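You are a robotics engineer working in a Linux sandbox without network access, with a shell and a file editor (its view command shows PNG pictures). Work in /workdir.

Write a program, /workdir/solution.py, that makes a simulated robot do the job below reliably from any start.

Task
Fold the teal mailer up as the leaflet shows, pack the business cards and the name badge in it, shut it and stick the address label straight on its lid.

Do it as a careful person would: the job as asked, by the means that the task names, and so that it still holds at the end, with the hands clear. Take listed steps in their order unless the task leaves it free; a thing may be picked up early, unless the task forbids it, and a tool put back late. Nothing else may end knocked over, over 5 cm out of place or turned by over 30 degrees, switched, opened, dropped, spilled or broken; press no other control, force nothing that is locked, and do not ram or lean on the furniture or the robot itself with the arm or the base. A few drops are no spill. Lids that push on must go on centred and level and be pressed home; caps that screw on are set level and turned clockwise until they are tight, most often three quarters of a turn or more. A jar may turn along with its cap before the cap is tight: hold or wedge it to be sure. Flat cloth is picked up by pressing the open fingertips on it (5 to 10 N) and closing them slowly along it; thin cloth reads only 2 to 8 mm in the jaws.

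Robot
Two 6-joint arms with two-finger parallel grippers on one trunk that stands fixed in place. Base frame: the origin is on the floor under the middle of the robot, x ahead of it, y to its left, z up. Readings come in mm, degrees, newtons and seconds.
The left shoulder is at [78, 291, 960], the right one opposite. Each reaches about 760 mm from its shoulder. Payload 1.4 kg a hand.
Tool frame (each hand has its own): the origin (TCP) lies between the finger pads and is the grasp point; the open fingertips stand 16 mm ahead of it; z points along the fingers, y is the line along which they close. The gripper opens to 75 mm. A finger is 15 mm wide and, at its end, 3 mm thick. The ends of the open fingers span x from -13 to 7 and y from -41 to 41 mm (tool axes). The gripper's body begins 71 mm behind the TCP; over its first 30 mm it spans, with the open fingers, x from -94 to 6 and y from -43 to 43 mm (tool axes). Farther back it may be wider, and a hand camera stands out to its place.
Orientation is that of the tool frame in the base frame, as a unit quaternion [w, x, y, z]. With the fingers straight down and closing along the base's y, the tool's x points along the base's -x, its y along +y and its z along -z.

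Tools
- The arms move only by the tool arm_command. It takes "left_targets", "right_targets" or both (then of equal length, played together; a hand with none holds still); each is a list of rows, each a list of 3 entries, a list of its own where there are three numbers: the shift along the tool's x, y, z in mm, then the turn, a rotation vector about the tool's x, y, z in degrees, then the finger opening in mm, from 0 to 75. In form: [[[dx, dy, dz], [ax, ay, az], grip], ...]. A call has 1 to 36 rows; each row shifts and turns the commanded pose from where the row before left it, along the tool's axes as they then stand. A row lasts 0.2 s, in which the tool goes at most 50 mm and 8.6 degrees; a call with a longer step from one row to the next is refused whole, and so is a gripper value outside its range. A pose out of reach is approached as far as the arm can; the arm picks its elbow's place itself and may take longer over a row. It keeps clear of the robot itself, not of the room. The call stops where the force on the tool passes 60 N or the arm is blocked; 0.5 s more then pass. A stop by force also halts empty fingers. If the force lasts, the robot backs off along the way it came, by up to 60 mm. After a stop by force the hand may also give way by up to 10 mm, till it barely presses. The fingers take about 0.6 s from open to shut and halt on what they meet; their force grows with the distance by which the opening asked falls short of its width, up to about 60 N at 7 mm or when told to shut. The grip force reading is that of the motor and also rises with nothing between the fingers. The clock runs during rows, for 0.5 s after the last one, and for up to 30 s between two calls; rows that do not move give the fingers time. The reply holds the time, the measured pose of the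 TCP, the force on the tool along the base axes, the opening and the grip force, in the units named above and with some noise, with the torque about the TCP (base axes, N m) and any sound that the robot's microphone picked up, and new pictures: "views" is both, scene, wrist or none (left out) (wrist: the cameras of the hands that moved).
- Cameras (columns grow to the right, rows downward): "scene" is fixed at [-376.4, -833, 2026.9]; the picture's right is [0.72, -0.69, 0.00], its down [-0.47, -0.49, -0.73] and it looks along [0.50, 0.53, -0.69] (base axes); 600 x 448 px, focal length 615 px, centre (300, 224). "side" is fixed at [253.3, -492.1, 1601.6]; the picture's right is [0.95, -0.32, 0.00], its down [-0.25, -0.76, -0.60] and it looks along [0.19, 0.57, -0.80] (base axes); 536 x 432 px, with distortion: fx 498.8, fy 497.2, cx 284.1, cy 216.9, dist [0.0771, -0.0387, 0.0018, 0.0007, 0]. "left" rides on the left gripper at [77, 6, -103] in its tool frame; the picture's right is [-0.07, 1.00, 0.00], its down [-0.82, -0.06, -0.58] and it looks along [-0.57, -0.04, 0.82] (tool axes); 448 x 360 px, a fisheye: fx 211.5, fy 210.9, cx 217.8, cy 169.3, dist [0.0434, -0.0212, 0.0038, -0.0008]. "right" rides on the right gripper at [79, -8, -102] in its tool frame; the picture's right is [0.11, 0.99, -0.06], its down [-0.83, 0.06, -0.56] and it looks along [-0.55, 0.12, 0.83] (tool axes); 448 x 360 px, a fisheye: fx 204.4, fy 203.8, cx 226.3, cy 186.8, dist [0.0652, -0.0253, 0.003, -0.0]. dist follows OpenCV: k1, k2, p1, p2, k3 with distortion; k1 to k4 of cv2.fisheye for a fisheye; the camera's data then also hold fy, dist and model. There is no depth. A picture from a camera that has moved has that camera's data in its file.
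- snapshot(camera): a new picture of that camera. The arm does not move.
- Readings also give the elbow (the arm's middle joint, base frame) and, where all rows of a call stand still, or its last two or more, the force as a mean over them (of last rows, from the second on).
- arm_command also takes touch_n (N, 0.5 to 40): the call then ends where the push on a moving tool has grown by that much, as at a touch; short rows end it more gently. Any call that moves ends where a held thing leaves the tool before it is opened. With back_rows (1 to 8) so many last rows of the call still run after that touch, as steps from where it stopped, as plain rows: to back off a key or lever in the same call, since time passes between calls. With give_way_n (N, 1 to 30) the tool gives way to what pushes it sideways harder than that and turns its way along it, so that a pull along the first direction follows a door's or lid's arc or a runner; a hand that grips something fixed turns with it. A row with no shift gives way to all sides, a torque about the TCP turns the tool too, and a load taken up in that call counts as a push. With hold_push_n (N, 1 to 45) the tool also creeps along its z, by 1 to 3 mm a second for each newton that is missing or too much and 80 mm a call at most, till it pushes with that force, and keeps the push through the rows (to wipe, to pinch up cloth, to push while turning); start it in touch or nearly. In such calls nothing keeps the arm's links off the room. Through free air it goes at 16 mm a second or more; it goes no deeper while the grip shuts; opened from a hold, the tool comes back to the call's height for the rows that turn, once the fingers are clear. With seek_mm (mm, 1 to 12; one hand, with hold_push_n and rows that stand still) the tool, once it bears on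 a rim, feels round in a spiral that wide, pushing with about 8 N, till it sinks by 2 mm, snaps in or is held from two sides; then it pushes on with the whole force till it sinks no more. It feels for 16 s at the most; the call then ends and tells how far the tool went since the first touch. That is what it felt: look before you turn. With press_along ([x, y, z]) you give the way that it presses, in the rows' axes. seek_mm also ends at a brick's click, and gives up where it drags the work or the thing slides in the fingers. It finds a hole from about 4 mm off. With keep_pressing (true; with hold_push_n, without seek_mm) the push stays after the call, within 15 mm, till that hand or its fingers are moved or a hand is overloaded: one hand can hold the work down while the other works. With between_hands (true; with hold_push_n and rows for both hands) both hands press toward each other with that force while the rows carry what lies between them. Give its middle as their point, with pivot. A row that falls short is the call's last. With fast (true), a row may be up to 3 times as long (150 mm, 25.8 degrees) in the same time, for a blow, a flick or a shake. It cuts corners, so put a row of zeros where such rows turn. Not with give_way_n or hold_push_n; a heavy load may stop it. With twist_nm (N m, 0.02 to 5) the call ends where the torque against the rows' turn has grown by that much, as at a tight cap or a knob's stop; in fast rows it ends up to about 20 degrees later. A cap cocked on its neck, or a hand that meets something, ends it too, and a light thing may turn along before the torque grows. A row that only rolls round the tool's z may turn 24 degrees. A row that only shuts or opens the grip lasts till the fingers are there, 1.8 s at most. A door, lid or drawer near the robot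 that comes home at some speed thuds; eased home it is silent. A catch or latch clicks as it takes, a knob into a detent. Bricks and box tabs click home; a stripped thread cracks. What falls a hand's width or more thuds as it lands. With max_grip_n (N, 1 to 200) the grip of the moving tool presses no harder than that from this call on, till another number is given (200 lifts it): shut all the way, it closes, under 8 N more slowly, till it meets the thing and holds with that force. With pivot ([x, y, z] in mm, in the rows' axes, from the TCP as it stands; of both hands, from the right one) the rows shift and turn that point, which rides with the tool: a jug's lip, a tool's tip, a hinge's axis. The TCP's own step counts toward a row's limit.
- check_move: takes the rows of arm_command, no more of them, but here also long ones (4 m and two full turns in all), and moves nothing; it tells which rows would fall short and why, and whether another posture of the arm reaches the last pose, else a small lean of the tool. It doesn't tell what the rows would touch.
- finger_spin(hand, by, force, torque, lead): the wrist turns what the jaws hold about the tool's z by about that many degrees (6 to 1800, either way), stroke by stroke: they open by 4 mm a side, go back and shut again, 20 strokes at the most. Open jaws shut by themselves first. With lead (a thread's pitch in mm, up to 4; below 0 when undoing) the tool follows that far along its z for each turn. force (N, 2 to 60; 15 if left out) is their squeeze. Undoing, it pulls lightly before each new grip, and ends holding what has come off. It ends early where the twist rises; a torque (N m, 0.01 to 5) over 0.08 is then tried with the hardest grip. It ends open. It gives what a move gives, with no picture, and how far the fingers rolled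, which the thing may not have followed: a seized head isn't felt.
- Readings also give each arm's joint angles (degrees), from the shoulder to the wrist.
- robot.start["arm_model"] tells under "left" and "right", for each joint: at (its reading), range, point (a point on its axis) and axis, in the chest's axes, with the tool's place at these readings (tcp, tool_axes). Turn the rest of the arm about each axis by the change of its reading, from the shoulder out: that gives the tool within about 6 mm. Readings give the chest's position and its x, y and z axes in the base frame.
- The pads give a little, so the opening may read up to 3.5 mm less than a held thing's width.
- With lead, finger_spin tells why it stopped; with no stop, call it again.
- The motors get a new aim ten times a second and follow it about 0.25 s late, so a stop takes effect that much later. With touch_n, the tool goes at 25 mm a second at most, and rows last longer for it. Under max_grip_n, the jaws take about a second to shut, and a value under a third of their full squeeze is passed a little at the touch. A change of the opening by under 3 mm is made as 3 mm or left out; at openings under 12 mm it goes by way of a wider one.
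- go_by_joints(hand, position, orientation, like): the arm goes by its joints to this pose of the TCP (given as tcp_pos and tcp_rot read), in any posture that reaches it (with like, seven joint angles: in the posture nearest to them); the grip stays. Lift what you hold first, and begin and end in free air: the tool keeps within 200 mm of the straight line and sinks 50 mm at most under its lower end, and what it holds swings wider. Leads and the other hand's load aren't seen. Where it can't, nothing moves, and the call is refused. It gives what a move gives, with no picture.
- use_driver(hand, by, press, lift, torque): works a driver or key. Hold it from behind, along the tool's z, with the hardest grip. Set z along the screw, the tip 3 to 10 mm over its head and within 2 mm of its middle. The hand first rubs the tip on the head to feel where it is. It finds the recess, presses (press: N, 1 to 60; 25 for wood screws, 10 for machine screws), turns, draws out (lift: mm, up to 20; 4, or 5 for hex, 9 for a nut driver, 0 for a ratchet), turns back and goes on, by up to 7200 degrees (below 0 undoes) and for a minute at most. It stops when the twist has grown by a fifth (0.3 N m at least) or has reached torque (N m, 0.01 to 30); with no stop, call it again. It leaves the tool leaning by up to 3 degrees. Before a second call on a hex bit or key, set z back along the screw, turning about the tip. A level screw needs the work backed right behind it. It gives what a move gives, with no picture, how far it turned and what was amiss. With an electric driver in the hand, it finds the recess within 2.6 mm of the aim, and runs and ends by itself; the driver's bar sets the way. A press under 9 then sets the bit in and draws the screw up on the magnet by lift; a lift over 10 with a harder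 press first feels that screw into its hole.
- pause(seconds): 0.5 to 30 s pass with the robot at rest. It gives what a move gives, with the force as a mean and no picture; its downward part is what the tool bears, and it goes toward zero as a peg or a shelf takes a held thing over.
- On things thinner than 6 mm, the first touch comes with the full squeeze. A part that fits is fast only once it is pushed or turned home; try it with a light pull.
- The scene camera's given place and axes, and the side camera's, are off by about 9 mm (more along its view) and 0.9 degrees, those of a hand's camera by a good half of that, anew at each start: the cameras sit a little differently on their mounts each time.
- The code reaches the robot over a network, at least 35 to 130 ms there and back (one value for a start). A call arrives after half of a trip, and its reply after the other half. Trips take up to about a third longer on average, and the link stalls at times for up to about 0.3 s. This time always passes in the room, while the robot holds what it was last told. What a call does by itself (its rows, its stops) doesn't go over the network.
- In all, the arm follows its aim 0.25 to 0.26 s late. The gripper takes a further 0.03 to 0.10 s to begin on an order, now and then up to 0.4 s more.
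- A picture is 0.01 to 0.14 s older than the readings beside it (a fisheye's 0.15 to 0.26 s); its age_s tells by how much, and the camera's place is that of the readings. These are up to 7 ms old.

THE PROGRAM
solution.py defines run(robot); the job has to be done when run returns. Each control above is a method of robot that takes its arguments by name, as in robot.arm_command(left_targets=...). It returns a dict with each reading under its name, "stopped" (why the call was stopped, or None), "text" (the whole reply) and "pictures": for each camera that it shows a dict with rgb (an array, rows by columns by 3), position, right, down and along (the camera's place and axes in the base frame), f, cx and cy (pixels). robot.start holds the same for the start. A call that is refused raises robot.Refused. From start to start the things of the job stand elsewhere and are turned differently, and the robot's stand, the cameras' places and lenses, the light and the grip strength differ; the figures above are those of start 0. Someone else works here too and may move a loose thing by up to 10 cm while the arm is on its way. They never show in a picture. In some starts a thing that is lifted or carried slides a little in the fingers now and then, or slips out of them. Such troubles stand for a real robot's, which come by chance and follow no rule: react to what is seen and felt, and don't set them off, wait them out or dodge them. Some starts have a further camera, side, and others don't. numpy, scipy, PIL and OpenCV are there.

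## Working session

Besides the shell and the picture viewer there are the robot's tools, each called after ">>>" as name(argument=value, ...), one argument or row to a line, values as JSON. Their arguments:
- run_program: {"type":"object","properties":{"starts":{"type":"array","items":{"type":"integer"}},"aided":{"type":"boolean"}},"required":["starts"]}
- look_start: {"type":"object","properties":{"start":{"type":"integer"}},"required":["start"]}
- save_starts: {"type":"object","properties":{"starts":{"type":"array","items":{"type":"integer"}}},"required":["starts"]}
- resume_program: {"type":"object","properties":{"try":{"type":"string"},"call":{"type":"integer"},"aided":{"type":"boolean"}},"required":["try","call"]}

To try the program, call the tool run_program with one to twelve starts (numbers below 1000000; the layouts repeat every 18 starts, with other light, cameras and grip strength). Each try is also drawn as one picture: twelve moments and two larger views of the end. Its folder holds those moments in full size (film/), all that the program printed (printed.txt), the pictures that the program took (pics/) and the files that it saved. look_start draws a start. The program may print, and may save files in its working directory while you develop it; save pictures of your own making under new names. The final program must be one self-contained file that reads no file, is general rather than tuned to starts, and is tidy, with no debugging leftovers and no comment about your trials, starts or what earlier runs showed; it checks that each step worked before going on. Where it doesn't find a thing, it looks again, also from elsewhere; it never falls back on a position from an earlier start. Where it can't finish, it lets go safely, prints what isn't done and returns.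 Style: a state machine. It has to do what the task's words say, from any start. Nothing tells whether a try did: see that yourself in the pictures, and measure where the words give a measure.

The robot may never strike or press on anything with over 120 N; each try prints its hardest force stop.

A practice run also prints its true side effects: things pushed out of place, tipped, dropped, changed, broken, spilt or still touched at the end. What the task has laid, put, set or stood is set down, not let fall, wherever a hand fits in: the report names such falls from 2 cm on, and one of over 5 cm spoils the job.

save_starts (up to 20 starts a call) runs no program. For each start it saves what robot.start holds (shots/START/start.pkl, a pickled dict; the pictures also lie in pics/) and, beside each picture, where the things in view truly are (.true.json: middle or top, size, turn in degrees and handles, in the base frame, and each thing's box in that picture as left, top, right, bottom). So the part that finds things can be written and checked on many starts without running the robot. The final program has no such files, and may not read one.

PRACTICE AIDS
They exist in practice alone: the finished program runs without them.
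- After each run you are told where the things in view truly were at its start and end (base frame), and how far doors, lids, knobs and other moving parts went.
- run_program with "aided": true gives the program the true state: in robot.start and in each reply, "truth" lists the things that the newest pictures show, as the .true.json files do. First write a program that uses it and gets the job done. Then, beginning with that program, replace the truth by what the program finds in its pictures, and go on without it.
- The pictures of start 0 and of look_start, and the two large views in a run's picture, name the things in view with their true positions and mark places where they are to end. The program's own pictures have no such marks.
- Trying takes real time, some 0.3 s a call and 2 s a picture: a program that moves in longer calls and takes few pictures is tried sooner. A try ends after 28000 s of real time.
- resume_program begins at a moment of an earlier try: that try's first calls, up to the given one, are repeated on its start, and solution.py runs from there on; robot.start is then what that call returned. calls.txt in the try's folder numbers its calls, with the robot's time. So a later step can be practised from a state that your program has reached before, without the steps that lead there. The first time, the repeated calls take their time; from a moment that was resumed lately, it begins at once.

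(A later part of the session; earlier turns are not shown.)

```bash
cd /workdir/s && cat 65_eyes.py 72_handling.py 74_worker.py dev.py; cat mk.sh o.sh
```

```text
# ------------------------------------------------------------------------------------- looking

CAMERA_PLACE = np.array([78.0, 0, -118])        # in the fingertips' frame
SIGHT_LINE = 10                                 # the middle of the unhidden field, off the tool's z
SURE = 0.28                                     # least score of a thing that is really seen


def lookout(hand, x, y, height):
    out = np.array([x - SHOULDER[hand][X], y - SHOULDER[hand][Y], 0])
    return shift(x, y, height) @ facing(-UP + unit(out) * (norm(out) - 220) / 400, -out)


class Eyes:
    """Keeps the bench model true, with the cameras on the hands."""
    LOOKOUTS = ((330, 480), (430, 300), (400, 100), (300, 30), (300, 200))

    def __init__(self, hands):
        self.hands, self.bench, self.random = hands, hands.bench, hands.random

    def park(self, hand):
        self.hands.go(hand, lookout(hand, 300, -380 * SIDE[hand], 1020))

    def look_round(self, hand):
        views = []
        for x, y in self.LOOKOUTS:
            self.hands.go(hand, lookout(hand, x, -y * SIDE[hand], 1000), WIDE_OPEN)
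            views.append(self.hands.look(hand))
        return views

    def calibration_poses(self, view, blank, count):
        """Varied poses over the blank from which a hand's camera sees most of it."""
        hand, random, tries = view.hand, self.random, 5000
        tips = random.uniform([300, -170, 70], [560, 170, 230], (tries, 3))
        tips += [0, place(blank)[Y] / 2 - 60 * SIDE[hand], place(blank)[Z]]
        poses = (shift(*tips.T) @ turn(X, SIDE[hand] * random.uniform(-15, 65, tries))
                 @ turn(Y, 180 - random.uniform(-15, 55, tries)) @ turn(Z, random.uniform(-180, 180, tries)))
        joints, margin = joints_for(hand, poses)
        cameras = poses @ inv(view.reading) @ view.told_pose
        pixels = view.project(carry(inv(cameras), carry(blank, EDGE_POINTS[::12])), np.eye(4))
        offsets = pixels - [view.lens['cx'], view.lens['cy']]
        seen = ((norm(offsets, axis=-1) < 0.95 * view.lens['f']) & (pixels[..., 1] > 5) & (offsets[..., 1] < 25)).mean(1)
        good = np.flatnonzero((margin > 8) & (seen > 0.5))
        good = good[self.hands.clearance(hand, joints[good], WIDE_OPEN) > 25]
        if len(good) < count:
            raise Setback('the blank lies out of sight')
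        scaled, chosen = joints[good] / [15, 15, 25, 35, 25, 50], [0]
        while len(chosen) < count:
            chosen.append(norm(scaled[:, None] - scaled[chosen], axis=-1).min(1).argmax())
        left, tour, at = list(good[chosen]), [], self.hands[hand].joints
        while left:
            tour.append(left.pop(np.abs(joints[left] - at).max(1).argmin()))
            at = joints[tour[-1]]
        return poses[tour]

    def circle_blank(self, hand):
        """One hand's pictures of the bench and the flat blank, and the blank's rough pose."""
        views = self.look_round(hand)
        (share, blank), view = max(((find_blank(view, self.bench.height), view) for view in views), key=lambda f: f[0][0])
        if share < 0.4:
            raise Setback('no flat mailer is to be seen')
        blank = view.pose @ inv(sight_blank(view, blank).camera)
        self.bench.corner[Z, 3] = place(blank)[Z]
        over_blank = norm(GRID[..., :2] - place(blank)[:2], axis=-1) < 120
        self.bench.set_clutter(np.where(over_blank, 20, self.bench.clutter))
        for pose in self.calibration_poses(view, blank, 30):
            self.hands.go(hand, pose)
            views.append(self.hands.look(hand))
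        self.park(hand)
        return views, blank

    def survey(self):
        """Calibrates both arms on the flat blank, finds the things and maps the bench."""
        hands, bench = self.hands, self.bench
        for hand in sorted(HANDS, key=lambda hand: SIDE[hand] * place(hands[hand].pose)[Y]):
            self.park(hand)
        (left, blank), (right, _) = (self.circle_blank(hand) for hand in HANDS)
        guesses = {view: find_blank(view, bench.height)[1] for view in left + right}
        for _ in range(2):
            surveys = [ArmSurvey(views, [sight_blank(view, guesses[view]) for view in views]) for views in (left, right)]
            (hands[LEFT].errors, hands[RIGHT].errors), blank = calibrate(surveys, blank)
            for view in guesses:
                hands[view.hand].correct(view)
                guesses[view] = blank
        for survey in surveys:
            arm = hands[survey.hand]
            arm.aim = Way(arm.pose, WIDE_OPEN)
            if ((survey.misses(arm.errors, blank) ** 2).sum(1) > 40).mean() > 0.25:
                raise Setback('the pictures of the blank do not agree')
        bench.mailer = Mailer(blank)
        bench.corner[Z, 3] = place(blank)[Z] - CARD / 2
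        wide = len(self.LOOKOUTS)
        for name in (CARDS, BADGE, LABEL):
            if not (self.spot(name, left[:wide] + right[:wide]) or self.spot(name, left[wide:] + right[wide:])):
                raise Setback(f'no {name} to be seen')
        bench.corner, heights = map_bench(left + right, bench.mailer, bench.things.values())
        bench.set_clutter(heights)

    def look_at(self, hand, target, direction, distance):
        """Takes a picture of a point from about this direction and distance."""
        count, random = 900, self.random
        toward = unit(unit(direction) + random.normal(0, 0.3, (count, 3)) * random.uniform(0, 1.6, (count, 1)))
        ranges = distance * random.uniform(0.92, 1.35, count)
        poses = (shift(*(target + toward * ranges[:, None]).T) @ turn(Z, atan(toward[:, Y], toward[:, X]))
                 @ turn(Y, 180 + np.degrees(np.arccos(toward[:, Z]))) @ turn(Z, random.uniform(0, 360, count))
                 @ turn(Y, SIGHT_LINE) @ shift(*-CAMERA_PLACE))
        joints, margin = joints_for(hand, poses)
        costs = (60 * norm(toward - unit(direction), axis=1) + 40 * np.abs(ranges / distance - 1)
                 + 0.12 * np.abs(joints[:, 5]) + 0.05 * np.abs(joints - self.hands[hand].joints).max(1))
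        costs[(margin < 8) | (self.hands.clearance(hand, joints, WIDE_OPEN) < 32)] = np.inf
        if np.isinf(costs.min()):
            raise Setback('there is no place to look from')
        self.hands.go(hand, poses[costs.argmin()], WIDE_OPEN)
        return self.hands.look(hand)

    def note(self, thing):
        if thing.name == LABEL:
            if thing.pose[:3, 0] @ self.bench.corner[:3, 0] < 0:
                thing = thing._replace(pose=thing.pose @ turn(Z, 180))
            self.bench.things[FEEDER] = Thing(FEEDER, thing.pose @ shift(FEEDER_BEHIND_LABEL, 0, 0), 1.0)
        self.bench.things[thing.name] = thing
        return thing

    def spot(self, name, views):
        """Searches pictures for a thing that lies in its usual way, and notes it."""
        top = self.bench.height + LOOKS[FEEDER if name == LABEL else name].size[Z]
        score, thing = max((spot_thing(name, view, top) for view in views), key=lambda find: find[0])
        return self.note(thing) if score > SURE else None

    def find(self, name, hand):
        """A close look at a thing; where it is not, wider looks from other sides."""
        for distance, stray in ((210, 0), (320, 0), (320, 0.5), (360, 0.5), (360, 0.8)):
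            for _ in range(2):
                last = place(self.bench.things[name].pose)
                direction = UP + 0.3 * unit(SHOULDER[hand] - last) + self.random.normal(0, stray, 3) * [1, 1, 0]
                thing = self.spot(name, [self.look_at(hand, last, direction, distance)])
                if thing is None:
                    break
                if distance == 210 and norm(place(thing.pose) - last) < 40:
                    return thing
                distance, stray = 210, 0
        raise Setback(f'no {name} to be seen')

    def confirm(self, name, hand):
        """From where the hand is, makes sure that a thing still lies where it was seen."""
        before = self.bench.things[name]
        share, thing = fit_thing(before, [self.hands.look(hand)])
        if share < 0.45 or norm(place(thing.pose) - place(before.pose)) > 7:
            raise Setback(f'the {name} moved')

    def watch(self, unsure=(), hands=HANDS):
        """Looks at the mailer with these hands and brings its model up to date."""
        points = self.bench.mailer.edges()[0]
        middle, reach = (points.min(0) + points.max(0)) / 2, norm(np.ptp(points, axis=0)) / 2
        views = [self.look_at(hand, middle, (-0.25, -0.7 * SIDE[hand], 1), 150 + 0.55 * reach) for hand in hands]
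        self.track(views, unsure)
        return self.bench.mailer

    def track(self, views, unsure):
        pass


# ----------------------------------------------------------------------- moves in a thing's frame

def on_item(item, half_turn, tilt):
    """A grip across an item's width, with the hand leaning back along its length."""
    return turn(Z, half_turn) @ shift(2, 0, 3 + 7 * abs(sin(tilt)) - item.size[Z]) @ turn(Y, 180 - tilt)


def pick_script(hand, item, hold):
    width = item.size[Y]
    wide, near = min(width + 22, WIDE_OPEN), width + 5
    return [Step(hand, [Way(shift(0, 0, 45) @ hold, wide)], True),
            Step(hand, [Way(hold, wide, speed=10)] * 2 + [Way(hold, near)] * 2),
            Step(hand, [Way(hold)] * 6 + [Way(shift(0, 0, 45) @ hold)], width=(width - 6, width + 5))]


def put_script(hand, item, hold, depth, seat=np.eye(4)):
    """Brings an item in along its length, so much above its seat, and sets it down."""
    def at(x, z, back=0.0):
        return seat @ shift(x, 0, z) @ hold @ shift(0, 0, -back)

    width = item.size[Y]
    loose = min(width + 14, WIDE_OPEN)
    return [Step(hand, [Way(at(-24, depth + 8))], True, (width - 6, width + 5)),
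            Step(hand, [Way(at(-3, depth), speed=8), Way(at(-3, depth / 2), speed=8), Way(at(0, 2.5), speed=8), Way(at(0, 2.5))]),
            Step(hand, [Way(at(0, 2.5), loose)] * 4 + [Way(at(0, depth - 15, 25), loose)])]


def seat_in_mailer(item):
    """Where an item's top belongs: against the back wall, clear of where the wings and the flap come down."""
    return shift({CARDS: 34, BADGE: -38}[item.name], HALF_DEPTH - item.size[X] / 2, item.size[Z] + CARD / 2) @ turn(Z, 90)


def rake_script(hand, item, heading, tilt, roll):
    """The shut fingers bear on an item's far edge and draw it nearer."""
    far = min(item.size[X] / max(abs(cos(heading)), 0.01), item.size[Y] / max(abs(sin(heading)), 0.01)) / 2 + 8

    def at(x, z, tilt):
        return turn(Z, heading) @ shift(far + x, 0, z) @ turn(Y, 180 - tilt) @ turn(Z, roll)

    after = max(tilt - 15, 15)
    return [Step(hand, [Way(at(-10, 35, tilt))], True),
            Step(hand, [Way(at(0, 5, tilt)), Way(at(0, -7, tilt), force=down(1.5)), Way(at(-105, -8, after), force=down(1.5), speed=9),
                        Way(at(-100, -6, after)), Way(at(-100, 40, after))])]


def on_label(x, z, swing, pitch, side, back=0.0):
    """Jaws round the label's free end; with a swing they come from aside and take a corner."""
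    corner = -16 * np.clip(swing / 30, -1, 1)
    return shift(x, corner, z) @ turn(Z, swing) @ tip(-back, 0, 0, (cos(pitch), 0, -sin(pitch)), (0, side, 0))


def peel_script(hand, swing, pitch, side):
    def at(x, z, back=0.0, pitch=pitch):
        return on_label(x, z, swing, pitch, side, back)

    return [Step(hand, [Way(at(-27, 14, 38), 26)], True),
            Step(hand, [Way(at(-27, 2, 24), 24), Way(at(-27, 0), 24, speed=8), Way(at(-27, 0), 24)]),
            Step(hand, [Way(at(-27, 0), 12)] + [Way(at(-27, 0))] * 4
                 + [Way(at(-25, 10), speed=5), Way(at(-21, 25), speed=5), Way(at(-17, 45), speed=5), Way(at(-20, 85), speed=8)])]


def lay_script(hand, swing, side):
    """Rolls the label down from its far end; the other hand pins it while the jaws draw off."""
    def at(x, z, pitch, back=0.0):
        return on_label(x, z, swing, pitch, side, back)

    return ([Step(hand, [Way(at(-19, 75, 30))], True)],
            [Step(hand, [Way(at(-19, 50, 30), speed=8)] + [Way(at(*stage), speed=5) for stage in ((-19, 36, 30), (-24, 20, 25), (-28, 6, 22))])],
            [Step(hand, [Way(at(-28, 9, 22), 12)] * 4 + [Way(at(-28, 9, 22, 30), 12, speed=5), Way(at(-28, 35, 22, 70), 12)])])


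# ------------------------------------------------------------------------------ playing scripts

LEANS = np.array([0, -6, 6, -12, 12, -18, 18, -24, 24.0])      # about the line on which the jaws close
NO_LEAN = LEANS[:1]
TIP_SPHERES = np.r_[0:4, 10:14]


def key_ways(script, hand):
    """Poses and openings that stand for all of a hand's waypoints."""
    ways = [way for step in script if step.hand == hand for way in step.ways]
    marks = np.array([(way.pose[:3] * [70, 70, 70, 1]).ravel() for way in ways])
    chosen = [0]
    while (gaps := norm(marks[:, None] - marks[chosen], axis=-1).min(1)).max() > 22:
        chosen.append(gaps.argmax())
    return np.array([ways[k].pose for k in chosen]), np.array([ways[k].grip for k in chosen])


class Worker:
    """Judges where a script can be played, and plays it."""

    def __init__(self, hands):
        self.hands, self.bench = hands, hands.bench

    def strains(self, hand, poses, grips, ignoring, frames=None, blocks=()):
        """For each pose: 0 if it is well in reach and clear of everything, else the more the worse."""
        joints, margin = joints_for(hand, poses)
        centres, radii = body_spheres(hand, joints, grips)
        gaps = (self.bench.distance(centres, ignoring) - radii).min(-1)
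        above = np.delete(self.bench.above_top(centres) - radii, TIP_SPHERES, -1).min(-1)
        for block in blocks:
            hand_gaps = distance_to_block(carry(inv(frames), centres), *block) - radii
            gaps = np.minimum(gaps, 10 + hand_gaps[..., 2 * len(FINGER_SPHERES):].min(-1) / 3)
        return 4 * np.maximum(6 - margin, 0) + 3 * np.maximum(12 - gaps, 0) + 3 * np.maximum(2 - above, 0)

    def judge(self, script, frames, ignoring, leans=NO_LEAN, blocks=()):
        """For each frame, the strain of a script played there, and each hand's best lean."""
        total, best, frames = 0, {}, frames[..., None, :, :]
        for hand in {step.hand for step in script}:
            poses, grips = key_ways(script, hand)
            strains = np.array([self.strains(hand, frames @ poses @ turn(Y, lean), grips, ignoring, frames, blocks).max(-1)
                                + 0.3 * abs(lean) for lean in leans])
            total, best[hand] = total + strains.min(0), leans[strains.argmin(0)]
        return total, best

    def judge_at_mailer(self, script, sites, leans=LEANS):
        """Judges a script in the mailer's frame; a lid that it leaves standing is in the wrists' way."""
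        bent = [PANEL[name] for step in script for name in step.folds]
        standing = MOVED_BY[:, PANEL['lid']] & ~MOVED_BY[:, bent].any(1)
        blocks = list(itertools.compress(self.bench.mailer.moved(np.eye(4)).blocks(), standing))
        return self.judge(script, sites, (MAILER,) + ITEMS, leans, blocks)

    def sweeps(self, script, frame, leans):
        """For each hand, the spheres (x, y, z, radius) that cover its arm's way through a script."""
        spheres = {}
        for hand, lean in leans.items():
            poses, grips = key_ways(script, hand)
            centres, radii = body_spheres(hand, joints_for(hand, frame @ poses @ turn(Y, lean))[0], grips)
            spheres[hand] = np.c_[centres.reshape(-1, 3), np.tile(radii, len(poses))]
        return spheres

    def withdraw(self, hand):
        """Lets go of the mailer, if the hand is at it, and draws the fingers out the way they point."""
        arm = self.hands[hand]
        arm.squeeze = FULL_SQUEEZE
        if self.bench.clearance(*arm.spheres(arm.joints, arm.width)) > 20:
            return
        here, opening = arm.pose, min(arm.width + 22, WIDE_OPEN) if arm.width > arm.aim.grip + 0.3 else arm.width
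        poses = shift(*(60 * unit(UP * np.c_[[0.3, 0.8, 2, 6]] - here[:3, 2])).T) @ here
        strains = self.strains(hand, poses, opening, (MAILER,) + ITEMS)
        self.hands.follow(hand, [Way(here, arm.aim.grip)] + [Way(here, opening)] * 3 + [Way(poses[strains.argmin()], opening)])

    def play(self, script, frame, leans=None):
        for step in script:
            lean = turn(Y, leans[step.hand] if leans else 0)
            ways = [way._replace(pose=frame @ way.pose @ lean, force=frame[:3, :3] @ way.force) for way in step.ways]
            if step.routed:
                self.hands.go(step.hand, ways[0].pose, ways[0].grip)
                self.hands.settle(step.hand)
                ways = ways[1:]
            self.hands.follow(step.hand, ways)
            if step.width and not step.width[0] < self.hands[step.hand].width < step.width[1]:
                raise Setback(f'the {step.hand} hand does not hold what it should')
            if step.rest:
                self.hands.wait(step.rest)
            self.bench.mailer = self.bench.mailer.folded(step.folds)




# ---- DEV
import pickle, time, traceback, zlib, base64, io, builtins
np.set_printoptions(precision=1, suppress=True, linewidth=200)
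def print(*a, end='\n'): open('out.txt', 'a').write(' '.join(('%.1f' % x if isinstance(x, (float, np.floating)) else str(x)) for x in a) + end)
def LOG(*a): print('   ', *[{k[0]: int(v) for k, v in x.items()} if isinstance(x, dict) else x for x in a])
SHORT = lambda n: ''.join(w[0] for w in n.split()) if ' ' in n else n[:2].replace('li', 'LID')
TN = {'front': 'front wall', 'back': 'back wall', 'lid': 'lid', 'flap': 'tuck flap'}
for _s in HANDS: TN.update({f'{_s} {a}': f'{_s} {b}' for a, b in (('front ear',) * 2, ('back ear',) * 2, ('wing', 'lid wing'), ('outer', 'outer wall'), ('top', 'wall top'), ('inner', 'inner wall'))})
TN = {k: 'teal mailer ' + v for k, v in TN.items()}; TN['floor'] = 'teal mailer'
TC = {'floor': (0, 0), 'lid': (0, 166.7), 'flap': (0, 246.5), 'back': (0, 83.9), 'front': (0, -83.9)}
for _s in HANDS: TC.update({f'{_s} {n}': (SIDE[_s] * x, y) for n, (x, y) in {'wing': (114.2, 168.2), 'back ear': (122.6, 82.4), 'front ear': (122.6, -82.4), 'outer': (129.8, 0), 'top': (161.2, 0), 'inner': (192, 0)}.items()})
def true_mailer(T, fresh, old=None):
    ang = np.array([T[TN[n]].get('now', 0) if TN[n] in fresh or (old is None and TN[n] in T) else (0 if old is None else old[n]) for n in PANEL], float)
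    m = Mailer(np.eye(4), ang); N = [n for n in PANEL if TN[n] in fresh and all(TN[PANELS[k].name] in fresh for k in hangs_on(PANEL[n]))]
    f = T['teal mailer']
    for n in PANEL:
        kids = [k for k in PANEL if k != n and MOVED_BY[PANEL[k], PANEL[n]] and TN[k] in fresh]
        if kids and TN[n] not in fresh and 'teal mailer' in fresh:
            p = m.moved(shift(*f['centre']) @ turn(Z, f['yaw']))
            ang[PANEL[n]] = min(range(0, 120, 2), key=lambda a: sum(norm(place(p.folded({n: a}).frames[PANEL[k]] @ shift(*TC[k], 0)) - T[TN[k]]['centre']) for k in kids))
    if len(N) < 4: return Mailer(shift(*f['centre']) @ turn(Z, f['yaw']), ang)
    A = np.array([place(m.frames[PANEL[n]] @ shift(*TC[n], 0)) for n in N]); B = np.array([T[TN[n]]['centre'] for n in N])
    R = turn(Z, np.degrees(np.angle((((B - B.mean(0))[:, :2] @ [1, 1j]) * ((A - A.mean(0))[:, :2] @ [1, 1j]).conj()).sum())))
    return Mailer(shift(*B.mean(0)) @ R @ shift(*-A.mean(0)), ang)
def brief(m, g=None): return '%d,%d,%d/%.0f ' % (*place(m.pose).round(), yaw_of(m.pose)) + ' '.join('%s=%.0f' % (SHORT(n), m[n]) for n in PANEL if (abs(m[n]) > 2.5 if g is None else abs(m[n] - g.get(n, 0)) > 3.5 and not g.update({n: m[n]})))
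class Tap:
    def __init__(s, r): s.r = r; s.start = r.start; s.Refused = r.Refused; s.n = 0; s.t = 0; s.log = []; s.T = {}; s.age = {}; s.states = []; s.tracks = []; s.note('start', {}, r.start)
    def note(s, name, k, r):
        for t in r.get('truth', []):
            o = s.T.get(t['name'])
            if o and 'mailer' not in t['name'] and 'slat' not in t['name'] and t['name'] not in JOB.packed and JOB.hands[RIGHT].load is None and norm(np.subtract(o['centre'], t['centre'])[:2]) > 8: print('   ~#%d' % s.n, t['name'], np.int32(t['centre']), int(t.get('yaw', 0)), t.get('tilt'))
            s.T[t['name']] = t; s.age[t['name']] = s.n
        s.t = r['time_s'] if 'time_s' in r else s.t
        j = globals().get('JOB')
        s.log.append((s.n, name, k, {a: ({c: {u: v for u, v in p.items() if u != 'rgb'} for c, p in b.items()} if a == 'pictures' else b) for a, b in r.items() if a != 'text'},
                      j and {h: (j.hands[h].command, j.hands[h].wanted, j.hands[h].aim.pose, j.hands[h].aim.force, j.hands[h].errors) for h in HANDS}))
        ex = [f'{a}: {r[a]}'.split('; the comm')[0].replace('stopped: stopped in', 'stop')[:110] for a in r if (a not in s.start or a == 'stopped') and not a.startswith(('stopped ', 'stops ')) and r[a] is not None and not any(w in a for w in ('allow', 'mean', 'truth', 'taken'))]
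        if ex: print('   !#%d' % s.n, *ex)
    def fresh(s, n): return {k for k, a in s.age.items() if a >= n}
    def __getattr__(s, name):
        def call(**k):
            if name == 'arm_command' and globals().get('FILM'): k['views'] = 'scene'
            r = getattr(s.r, name)(**k); s.n += 1; s.note(name, k, r); return r
        return call
class _P(pickle.Pickler):
    def persistent_id(s, o):
        if isinstance(o, Tap): return 'TAP'
        if isinstance(o, type) and globals().get(o.__name__) is o and o.__name__ != 'Counter': return o.__name__
class _U(pickle.Unpickler):
    def persistent_load(s, n): return globals()[n]
def dump_job(j):
    d = j.bench.distances; j.bench.distances = None; f = io.BytesIO(); _P(f).dump(j); j.bench.distances = d; return zlib.compress(f.getvalue())
def load_job(b):
    j = _U(io.BytesIO(zlib.decompress(b))).load(); j.bench.set_clutter(j.bench.clutter)
    f = Job(type('R', (), {'start': dict(TAP.start, pictures={h: {'rgb': np.random.rand(30, 30, 3)} for h in HANDS})}))
    for get in (lambda j: j, lambda j: j.bench, lambda j: j.hands, lambda j: j.eyes, lambda j: j.worker, lambda j: j.hands[LEFT], lambda j: j.hands[RIGHT]):
        for k, v in vars(get(f)).items(): vars(get(j)).setdefault(k, v)
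    return j
def save(): pickle.dump(TAP.log, open('log.pkl', 'wb')); pickle.dump((TAP.states, TAP.tracks), open('states.pkl', 'wb'))
def hook(cls, name):
    def deco(f): old = getattr(cls, name); setattr(cls, name, lambda s, *a, **k: f(old, s, *a, **k))
    return deco
@hook(Job, 'advance')
def _(old, s):
    TAP.states.append((TAP.t, TAP.n, s.state, dump_job(s))); print('#%d t%.0f' % (TAP.n, TAP.t), s.state)
    if s.state == STOP or len(TAP.states) > LIMIT: raise SystemExit
    old(s)
@hook(Hands, 'look')
def _(old, s, hand): v = old(s, hand); v.n = TAP.n; return v
@hook(Eyes, 'survey')
def _(old, s):
    old(s); s.G = s.bench.mailer.pose @ inv(true_mailer(TAP.T, TAP.fresh(0)).pose) if TAP.T else None
    LOG('M', brief(s.bench.mailer), 'edge', place(s.bench.corner), yaw_of(s.bench.corner))
@hook(Eyes, 'track')
def _(old, s, views, unsure):
    g = s.bench.mailer; t = None
    if TAP.T and s.G is not None: t = true_mailer(TAP.T, TAP.fresh(min(v.n for v in views)), g); t = t.moved(s.G @ t.pose); LOG('T', brief(t, SHOWN))
    TAP.tracks.append(([v.n for v in views], list(unsure), (g.pose, g.angles), t and (t.pose, t.angles), JOB.state))
    if USE_TRUTH: s.bench.mailer = t.moved(shift(0, 0, s.bench.height + 1.1 - t.pose[2, 3]) @ t.pose); return
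    r = old(s, views, unsure); LOG('M', brief(s.bench.mailer)); return r
@hook(Worker, 'play')
def _(old, s, script, frame, leans=None):
    on = VERBOSE and (VERBOSE == 1 or JOB.state in VERBOSE)
    if on and CHUNK and (not CHUNK_IF or eval(CHUNK_IF)): script = [st._replace(ways=st.ways[k:k + CHUNK], routed=st.routed and k == 0, **({} if k + CHUNK >= len(st.ways) else dict(width=None, rest=0, folds={}))) for st in script for k in range(0, len(st.ways), CHUNK)]
    for st in script:
        try: old(s, [st._replace(rest=0)], frame, leans)
        finally:
            a = s.hands[st.hand]; o = ''
            if on:
                n = TAP.n + 1
                for c in CAMS: TAP.snapshot(camera={'own': st.hand, 'other': OTHER[st.hand]}.get(c, c))
                if TAP.T:
                    f = TAP.T['teal mailer']
                    o = 'M%d,%d/%d/%d ' % (*carry(inv(s.bench.mailer.pose) @ JOB.eyes.G, [f['centre']])[0, :2].round(), round(wrap(f['yaw'] + yaw_of(JOB.eyes.G) - yaw_of(s.bench.mailer.pose))), f['tilt']) + ' '.join('%s=%.0f' % (SHORT(k), TAP.T[TN[k]]['now']) for k in PANEL if k != 'floor' and TN[k] in TAP.fresh(n) and abs(TAP.T[TN[k]]['now'] - s.bench.mailer[k]) > 3)
                print('     .%d' % TAP.n, st.hand[0], 'e%d,%d,%d' % tuple((place(a.pose - a.aim.pose) @ frame[:3, :3]).round()), 'w%.1f' % a.width, o)
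        if st.rest: s.hands.wait(st.rest)
SHOWN = {}; CHUNK = 0; CHUNK_IF = ''; CAMS = ('scene',)
RESUME = []; PATCH = ''; STOP = None; LIMIT = 999; USE_TRUTH = False; VERBOSE = 0
def run(robot):
    global TAP, JOB
    TAP = Tap(robot); t0 = time.time()
    try:
        if RESUME:
            TAP.t, TAP.n, _, b = RESUME[0]; JOB = load_job(b); exec(PATCH, globals())
        else: JOB = Job(TAP)
        JOB.run()
    except SystemExit: pass
    except Exception: print('\n'.join(l for l in traceback.format_exc(-3).split('\n') if '^^' not in l and '~~' not in l))
    print('#%d t%.0f real %.0f cpu %.0f' % (TAP.n, TAP.t, time.time() - t0, time.process_time()))
    save()
# mk.sh "python settings" [rundir call]
cd /workdir/s; cat [0-9]*.py dev.py > ../solution.py; echo "$1" >> ../solution.py
[ -n "$2" ] && python3 -c "
import pickle,glob
S=pickle.load(open(glob.glob('/workdir/runs/$2')[0]+'/states.pkl','rb'))[0];print('RESUME =',[s for s in S if s[1]==$3][-1:])" >> ../solution.py
python3 -m pyflakes ../solution.py 2>/dev/null | grep -v "redefinition\|imported but" | head; python3 -c "import ast;ast.parse(open('/workdir/solution.py').read())"
# o.sh run [lines] : compact logs
for d in /workdir/runs/$(printf %03d ${1%%_*})_start$(echo $1 | grep _ | cut -d_ -f2 | grep . || echo '*'); do echo "== ${d##*/}"; grep -v "leans {'.': 0\(, '.': 0\)*}" $d/out.txt | grep -v "${3:-zzzz}" | sed -n "${2:-p}" | cut -c1-170 | sed 's/  */ /g;s/\. / /g;s/\.\]/]/g' ; done
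```

```bash
cd /workdir/s && sh o.sh 65_16 | head -70; grep -n "def first_fold_script" -A22 ../runs/063_start5/solution.py
```

```text
== 065_start16
#0 t0 survey
 M 387,-96,748/-94 edge [291.3 387.3 746.9] -4.5
#144 t226 lay_out_blank
 site 5 [347 14.2 748 ] -94.5 69.0 
 easiest 1 0.0 0
 .150 r e0,-1,0 w75.0 M0,0/0/0 
 .154 r e0,0,-1 w60.0 M0,0/0/0 
 .157 r e0,-1,-1 w54.1 M0,0/0/0 
 aside business cards [ 545 -425 764.9] -1.4 53.8
 .160 r e0,1,0 w54.1 M0,0/0/0 
 .163 r e2,1,0 w54.1 M0,0/0/0 
 .166 r e-1,0,-2 w69.0 M0,0/0/0 
 easiest 0 0.0 0
 .173 r e-1,1,-1 w58.0 M0,0/0/0 
 .177 r e0,0,-1 w40.0 M0,0/0/0 
 .180 r e-1,1,-1 w35.0 M0,0/0/0 
 aside name badge [ 350 -410 762.9] 1.0 51.7
 .183 r e0,0,0 w35.0 M0,0/0/0 
 .186 r e0,-1,-1 w35.0 M0,0/0/0 
 .189 r e1,-1,1 w50.0 M0,0/0/0 
 T 346,17,748/-95 
#206 t320 lay_out_blank
 site 5 [346.1 17.3 748 ] -94.8 63.1 [78.6 88.4 77.1 66.7 73.7 63.1]
 leans {'r': 24, 'l': -6}
 .211 l e-2,-2,3 w55.8 M0,0/0/0 
 .217 r e0,0,0 w74.6 M6,24/12/0 fr=15
 .221 r e-2,2,-1 w74.6 M6,24/12/0 fr=15
 .224 l e1,0,2 w55.8 M6,24/12/0 fr=15
 T 369,9,748/-83 fr=15
#228 t369 lay_out_blank
 site 3 [347 14.2 748 ] -94.5 66.6 
lay_out_blank: the blank offers the fingertips no hold
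#228 t369 lay_out_blank
 T 370,9,748/-83 
 site 3 [347 14.2 748 ] -94.5 66.6 
lay_out_blank: the blank offers the fingertips no hold
#232 t374 lay_out_blank
 T 370,9,748/-83 
 site 3 [347 14.2 748 ] -94.5 66.6 
lay_out_blank: the blank offers the fingertips no hold
#236 t378 lay_out_blank
 T 370,9,748/-83 
 site 3 [347 14.2 748 ] -94.5 66.6 
lay_out_blank: the blank offers the fingertips no hold
Not finished: stopped at the step "lay_out_blank".
#240 t384 real 319 cpu 35
1225:def first_fold_script(hand, mailer, tilt, peak=122):
1226-    """The tilted jaws shut on the front wall's edge, which stands it up, and then twist it on."""
1227-    depth = min(25, (WIDE_OPEN * sin(tilt) - 8) / cos(tilt))
1228-
1229-    def at(angle, opening=0.0, out=0.0, back=0.0):
1230-        edge = place(shift(SIDE[hand] * 48, -HALF_DEPTH - out, 0) @ turn(X, -angle) @ shift(0, -WALL, 0))
1231-        pose = shift(*edge) @ turn(X, min(tilt, 90 - angle)) @ leaning(hand, 0, opening / 2, back - depth, 0.45)
1232-        return Way(pose, opening, speed=12 if out else 4 if opening else 7)
1233-
1234-    start, rest = np.clip(mailer['front'], 0, 80 - tilt), SPRING * (peak - 8)
1235-    angles = np.linspace(start, 90 - tilt, 7)
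1236-    wide = min(depth / np.tan(np.radians(start + tilt)) + 20, WIDE_OPEN)
1237-    shut = [at(angle, depth / np.tan(np.radians(angle + tilt))) for angle in np.repeat(angles, 3)]
1238-    return [Step(hand, [at(start, wide, 11, depth + 20), at(start, wide, 11), at(start, wide - 8, 1)] + shut + shut[-1:], True, SLANTED_WALL),
1239-            Step(hand, [at(angle) for angle in np.linspace(90 - tilt, peak, 7)], width=SLANTED_WALL, rest=SET_TIME),
1240-            Step(hand, [at(angle) for angle in np.linspace(peak, rest, 5)], folds={'front': rest})] + unpinch(hand, at(rest).pose)
1241-
1242-
1243-def front_script(hand, mailer, peak, rest):
1244-    """A fingertip bends the front wall over, while the other hand holds the blank."""
1245-    def at(angle, above=0.0):
1246-        point = shift(-SIDE[hand] * 30, -HALF_DEPTH, above) @ turn(X, -angle) @ shift(0, -40, -3)
1247-        return Way(tip(*place(point), (-SIDE[hand] * 0.55, 0.3, -1), (SIDE[hand], 0, 0)), speed=10)
```

```bash
cd /workdir/s && cat 50_bench.py 20_arm.py ed.py off.py; cat chk.py | head -30
```

```text
# ----------------------------------------------------------------------------------- the bench

CELL = 10.0
GRID_X, GRID_Y, GRID_Z = np.arange(100, 901, CELL), np.arange(-800, 801, CELL), np.arange(0, 401, CELL)
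GRID = level_points(GRID_X, GRID_Y, 0)
LOW_CLUTTER, TALL_CLUTTER = 40, 320     # heights taken for what lies in front and stands at the back
BACK_OF_BENCH = 375
MAILER = 'mailer'


class Bench:
    """What is known of the bench: its top, and all that stands on it."""

    def __init__(self):
        self.corner = shift(200, 800, SHOULDER[LEFT][Z] - 200)      # front left, x pointing back
        self.mailer = None
        self.things = {}
        self.set_clutter(np.where(GRID[..., X] > 650, 400, 80))

    @property
    def height(self):
        return place(self.corner)[Z]

    def set_clutter(self, heights):
        """Takes the height of what stands on each cell, and reckons the distances from it."""
        self.clutter = heights
        self.distances = CELL * (ndimage.distance_transform_edt(GRID_Z >= heights[..., None]) - 0.5).astype(np.float32)

    def inset(self, points):
        """How far points lie within the edges of the top."""
        local = (points - place(self.corner)) @ self.corner[:3, :3]
        return np.minimum(local[..., X], -local[..., Y])

    def distance(self, points, ignoring=()):
        """Distance from the clutter, the robot's trunk, the things and the mailer."""
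        blocks = list(TRUNK_BLOCKS) + [thing.block() for name, thing in self.things.items() if name not in ignoring]
        if self.mailer and MAILER not in ignoring:
            blocks += self.mailer.blocks()
        cells = np.moveaxis(points - [GRID_X[0], GRID_Y[0], self.height], -1, 0) / CELL
        distance = ndimage.map_coordinates(self.distances, cells, order=1, mode='nearest')
        for block in blocks:
            distance = np.minimum(distance, distance_to_block(points, *block))
        return distance

    def above_top(self, points):
        return np.hypot(np.maximum(points[..., Z] - self.height, 0), np.minimum(self.inset(points), 0))

    def clearance(self, centres, radii):
        return (np.minimum(self.distance(centres), self.above_top(centres)) - radii).min(-1)


# ------------------------------------------------------------------------------------ the arms

SHOULDER = {LEFT: np.array([60, 300, 959.9]), RIGHT: np.array([60, -300, 959.9])}
LINKS = np.array([20.0, 264.0, 252.24, 74.0])
ELBOW_BEND = 13.76
TIP_ASIDE, TIP_AHEAD, TIP_BEYOND_TCP = 44.0, 182.3, 16.0
JOINT_LOW = np.array([-148.0, -88, ELBOW_BEND + 4, -88, 2, -118])
JOINT_HIGH = np.array([173.0, 118, 175, 88, 178, 118])
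JOINT_AXIS = (Z, Y, Y, Y, X, Z)
JOINT_STIFFNESS = np.radians([80.0, 80, 80, 10, 10, 10])      # N m for each degree of lag
JOINT_DRAG = np.array([0.13, 0.37, 0.25, 0.28, 0.26, 0.22])   # lag that friction causes
MASSES = ((1, 1.47, (0, 0, 132)), (2, 0.98, (0, 0, 126)), (3, 0.47, (-50, 0, 59)),
          (4, 0.4, (0, 0, 0)), (5, 0.75, (0, 0, 71)))         # link, kg, place on the link
WIDE_OPEN = 75.0

# The robot's shape, as spheres (x, y, z, radius) in the frames of its links, and as blocks.
FINGER_SPHERES = np.array([(2, 1, -4, 4), (-2, 2, -13, 7), (-16, 3, -25, 8), (-1, 3, -26, 8),
                           (-28, 6, -38, 10), (-4, 6, -41, 10), (-42, 12, -54, 14),
                           (-8, 13, -61, 15), (-62, 14, -66, 13), (-83, 14, -70, 13)], float)
HAND_SPHERES = np.array([(-44, 0, z, 30) for z in (-116, -150, -185)]
                        + [(x, y, -89, 15) for x in (-80, -43, -6) for y in (-36, 0, 36)]
                        + [(-78, 0, -111, 16), (5, 0, -138, 9), (40, 0, -138, 9), (86, 0, -136, 20)], float)
LINK_SPHERES = {3: np.array([(-45, 0, 66, 42), (-65, 0, 66, 42), (0, 0, 0, 48), (-50, 0, 20, 36)], float),
                2: np.array([(0, 0, z, 42) for z in (0, 50, 100, 150, 200)], float)}
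UPPER_ARM_SPHERES = np.array([(0, 0, z, 48) for z in (-30, 20, 80, 140, 200)], float)
TRUNK_BLOCKS = ((shift(25, 0, 868), (145, 445, 30)), (shift(0, 0, 600), (70, 70, 260)),
                (shift(-60, 0, 1300), (45, 45, 420)))

# An arm's errors: joint zeros, base shift, base tilt, sag, play, and its camera's mount.
ZEROS, BASE, TILT, SAG, PLAY, MOUNT = (slice(a, b) for a, b in itertools.pairwise((0, 6, 9, 11, 15, 17, 23)))
ERROR_MEAN = np.r_[np.zeros(9), 0, -0.9, 0.02, 0.02, 0.3, 0.3, 0.13, 0.1, np.zeros(6)]
ERROR_SPREAD = np.r_[0.5, 0.5, 0.5, 1.5, 1.5, 3, 5, 3, 2.5, 0.35, 0.45, 0.02, 0.03, 0.08, 0.12, 0.1, 0.07,
                     3, 3, 5.5, 0.35, 0.35, 0.35]


def link_frames(hand, joints):
    """Frames of the six links and, last, of the fingertips: (..., 7, 4, 4)."""
    q, s = np.moveaxis(np.asarray(joints, float), -1, 0), SIDE[hand]
    steps = (shift(*SHOULDER[hand]) @ turn(Z, s * q[0]), shift(LINKS[0], 0, 0) @ turn(Y, q[1]),
             shift(0, 0, LINKS[1]) @ turn(Y, q[2] - ELBOW_BEND),
             shift(0, 0, LINKS[2]) @ turn(Y, q[3] + ELBOW_BEND),
             shift(0, 0, LINKS[3]) @ turn(X, s * (q[4] - 90)), turn(Z, s * q[5]),
             shift(TIP_ASIDE, 0, TIP_AHEAD))
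    return np.stack(list(itertools.accumulate(steps, np.matmul)), -3)


def tip_pose(hand, joints):
    return link_frames(hand, joints)[..., 6, :, :]


def joints_for(hand, pose):
    """Joint angles for a fingertip pose, and their margin to the limits (below 0: out of reach)."""
    wrist = place(pose @ shift(-TIP_ASIDE, 0, -TIP_AHEAD)) - SHOULDER[hand]
    heading = atan(wrist[..., 1], wrist[..., 0])
    local = turn(Z, -heading) @ pose
    pitch = atan(local[..., 0, 2], local[..., 2, 2]) % 360
    swing = -np.degrees(np.arcsin(np.clip(local[..., 1, 2], -1, 1)))
    roll = atan(local[..., 1, 0], local[..., 1, 1])
    out = np.hypot(wrist[..., 0], wrist[..., 1]) - LINKS[0] - LINKS[3] * sin(pitch)
    up = wrist[..., 2] - LINKS[3] * cos(pitch)
    span = np.hypot(out, up)
    cosine = (span ** 2 - LINKS[1] ** 2 - LINKS[2] ** 2) / (2 * LINKS[1] * LINKS[2])
    elbow = np.degrees(np.arccos(np.clip(cosine, -1, 1)))
    lift = atan(out, up) - atan(LINKS[2] * sin(elbow), LINKS[1] + LINKS[2] * cos(elbow))
    s = SIDE[hand]
    joints = np.stack([s * heading, lift, elbow + ELBOW_BEND, pitch - lift - elbow - ELBOW_BEND,
                       90 + s * swing, s * roll], -1)
    margin = np.minimum(joints - JOINT_LOW, JOINT_HIGH - joints).min(-1)
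    return joints, margin - np.maximum(span - LINKS[1] - LINKS[2], 0)


def joint_torques(hand, frames, point, force):
    """Torques (N m) about the joints' axes of a force that acts at a point."""
    s = SIDE[hand]
    axes = np.stack([frames[..., j, :3, axis] for j, axis in enumerate(JOINT_AXIS)], -2)
    moments = np.cross(point[..., None, :] - frames[..., :6, :3, 3], np.asarray(force)[..., None, :])
    return (axes * moments).sum(-1) * [s, 1, 1, 1, s, s] / 1000


def true_tip_pose(hand, joints, errors):
    """Where the fingertips really are when the motors read these angles."""
    frames = link_frames(hand, joints)
    load = sum(joint_torques(hand, frames, place(frames[..., link, :, :] @ shift(*at)), -9.81 * kg * UP)
               * (np.arange(6) <= link) for link, kg, at in MASSES)
    bent = joints + errors[ZEROS]
    bent[..., 1:5] += errors[SAG] * load[..., 1:5]
    bent[..., 3:5] += errors[PLAY] * np.tanh(load[..., 3:5] / 0.1)
    base = shift(*SHOULDER[hand] + errors[BASE]) @ spin(np.r_[errors[TILT], 0]) @ shift(*-SHOULDER[hand])
    return base @ tip_pose(hand, bent)


def body_spheres(hand, joints, grip, upper_arm=False):
    """Centres (..., n, 3) and radii (n) of the spheres that cover an arm, fingers first."""
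    frames = link_frames(hand, joints)
    tip, half = frames[..., 6, :, :], np.asarray(grip) / 2
    parts = [(tip @ shift(0, half, 0), FINGER_SPHERES), (tip @ shift(0, -half, 0), FINGER_SPHERES * [1, -1, 1, 1]),
             (tip, HAND_SPHERES)] + [(frames[..., link, :, :], balls) for link, balls in LINK_SPHERES.items()]
    if upper_arm:
        parts.append((frames[..., 1, :, :], UPPER_ARM_SPHERES))
    return (np.concatenate([carry(frame, balls[:, :3]) for frame, balls in parts], -2),
            np.concatenate([balls[:, 3] for _, balls in parts]))


def sphere_gap(first, second):
    """The least gap between two sets of spheres."""
    (a, a_radii), (b, b_radii) = first, second
    squares = (a * a).sum(-1)[..., None] + (b * b).sum(-1)[..., None, :] - 2 * a @ np.swapaxes(b, -1, -2)
    return (np.sqrt(np.maximum(squares, 0)) - a_radii[:, None] - b_radii).min((-1, -2))


def sub(f,*pairs):
    import glob
    f=glob.glob('/workdir/s/'+f+'*.py')[0];s=open(f).read()
    for a,b in zip(pairs[::2],pairs[1::2]):
        if '…' in a:
            p,q=a.split('…');assert s.count(p)==1,(f,s.count(p),p);i=s.index(p);j=s.index(q,i+len(p));s=s[:i]+b+s[j:]
        else: assert s.count(a)==1,(f,s.count(a),a);s=s.replace(a,b)
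    open(f,'w').write(s)
# offline helpers: exec the modules, load a run's log as views
import glob,pickle,sys,os,time
exec(''.join(open(f).read() for f in sorted(glob.glob('/workdir/s/[0-9]*.py'))))
np.set_printoptions(precision=2,suppress=True,linewidth=200)
def rdir(run,s): return glob.glob(f'/workdir/runs/{run:03d}_start{s}')[0]
def starts(run): return sorted(int(d.split('start')[1]) for d in glob.glob(f'/workdir/runs/{run:03d}_start*'))
def getlog(run,s,pics=True):
    d=rdir(run,s);L=pickle.load(open(d+'/log.pkl','rb'))
    if pics:
        for c in('left','right','scene','side'):
            P=[e[3]['pictures'][c] for e in L if c in e[3].get('pictures',{})];F=sorted(glob.glob(f'{d}/pics/*_{c}.png'))
            for p,f in zip(P[::-1],F[::-1]): p['rgb']=cv2.imread(f)[...,::-1];p['file']=f
    return L
def getviews(L,arms=None):
    arms=arms or {h:Arm(h,L[0][3]) for h in HANDS};V=[];T={}
    for n,name,k,r,_ in L:
        for t in r.get('truth',[]): T[t['name']]=t
        for h in HANDS:
            if h+'_tcp_pos' in r: arms[h].read(r)
            if name!='start' and h in r.get('pictures',{}): v=arms[h].view(r['pictures'][h]);v.n=n;v.T=dict(T);v.file=r['pictures'][h]['file'];V.append(v)
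    return arms,V,T
CEN={'teal mailer':(0,0),'lid':(0,166.7),'tuck flap':(0,246.5),'back wall':(0,83.9),'front wall':(0,-83.9)}
for sd,sg in SIDE.items():
    for n,(x,y) in {'lid wing':(114.2,168.2),'back ear':(122.6,82.4),'front ear':(122.6,-82.4),'outer wall':(129.8,0),'wall top':(161.2,0),'inner wall':(192,0)}.items(): CEN[sd+' '+n]=(sg*x,y)
def flatpose(T):
    A,B=map(np.array,zip(*[(CEN[n],t['centre']) for t in T.values() for n in [t['name'].replace('teal mailer ','')] if n in CEN]))
    R=turn(Z,np.degrees(np.angle((((B-B.mean(0))[:,:2]@[1,1j])*((A-A.mean(0))@[1,1j]).conj()).sum())))
    return shift(*B.mean(0))@R@shift(*-A.mean(0),0)
def tile(ims,cols,name='/workdir/w/a.png'):
    ims=[(np.clip(i,0,1)*255).astype(np.uint8) if i.dtype!=np.uint8 else i for i in ims];ims=[np.dstack([i]*3) if i.ndim==2 else i for i in ims]
    h=max(i.shape[0] for i in ims)+2;w=max(i.shape[1] for i in ims)+2;W=np.zeros((h*-(-len(ims)//cols),w*cols,3),np.uint8)
    for k,i in enumerate(ims): W[k//cols*h:k//cols*h+i.shape[0],k%cols*w:k%cols*w+i.shape[1]]=i
    cv2.imwrite(name,W[...,::-1])

def calviews(run,s):
    L=getlog(run,s);arms,V,T=getviews(L);er,blank=pickle.load(open(f'/tmp/cal{s}.pkl','rb'))
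    for h,e in zip(HANDS,er): arms[h].errors=e
    for v in V: arms[v.hand].correct(v)
    return arms,V,T,blank,blank@inv(flatpose(T))
def runviews(run,s):
    L=getlog(run,s)
    F=sorted(glob.glob(f'/workdir/runs/*_start{s}/pics/000_left.png'));F=[f for f in F if os.path.exists(f.replace('left','right'))][0]
    arms={h:Arm(h,dict(L[0][3],pictures={h:{'rgb':cv2.imread(F.replace('left',h))[...,::-1]}})) for h in HANDS}
    arms,V,T=getviews(L,arms)
    for h in HANDS: arms[h].errors=L[-1][4][h][4]
    for v in V: arms[v.hand].correct(v)
    return L,arms,V
from off import *
F=shift(410,0,750)@turn(Z,-90);up={'front':85,'back':84,'lid':9}
E={f'{h} {e} ear':90 for h in HANDS for e in('front','back')};W=lambda h:{f'{h} outer':90,f'{h} top':87,f'{h} inner':93}
def chk(name,f,ang,hands=HANDS):
  m=Mailer(np.eye(4)).folded(ang)
  for hand in hands:
    sc=f(hand,m);mov=[PANEL[k] for st in sc for k in st.folds];fix=~MOVED_BY[:,mov].any(1);o=[]
    for h in HANDS:
        if not any(st.hand==h for st in sc): continue
        P,g=key_ways(sc,h);c,r=body_spheres(h,joints_for(h,F@P)[0],g);c=(c-place(F))@F[:3,:3]
        D=np.array([distance_to_block(c,*b)-r for b in m.blocks()]);D[~fix]=99;D[:,:,np.r_[0:6,10:16]]=99
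        i,j,k=np.unravel_index(D.argmin(),D.shape);o+=[h[0],int(D.min()),PANELS[i].name,'s%d'%k,np.int32(place(P[j]))]
    print(name,hand[0],':',*o)
if __name__=='__main__':
  chk('front',lambda h,m:front_script(h,m,165,85),dict(up,front=69))
  chk('ears',lambda h,m:ears_script(h,m,{'back':152,'front':134}),up)
  chk('side',lambda h,m:side_script(h,m)+rock_steps(h)+leave_side(h),up|E)
  B=up|E|W(LEFT)|W(RIGHT)
  chk('carry',lambda h,m:carry_script(h,m,np.eye(4)),B)
  chk('wing',lambda h,m:wing_script(h,m,180),B)
  B|={'left wing':98,'right wing':98}
  chk('flap',lambda h,m:flap_script(h,m,110),B)
  for n,t in((CARDS,20),(CARDS,28),(CARDS,35),(CARDS,40),(BADGE,38)):
    it=Thing(n,np.eye(4),1.05);S=seat_in_mailer(it,{CARDS:Thing(CARDS,0,1.05)})
    chk(n,lambda h,m:[st._replace(ways=[w._replace(pose=S@w.pose,grip=w.grip or it.size[1]) for w in st.ways]) for st in put_script(h,it,on_item(it,0,t),78,8)],up|E|W(LEFT)|W(RIGHT),[RIGHT])
```

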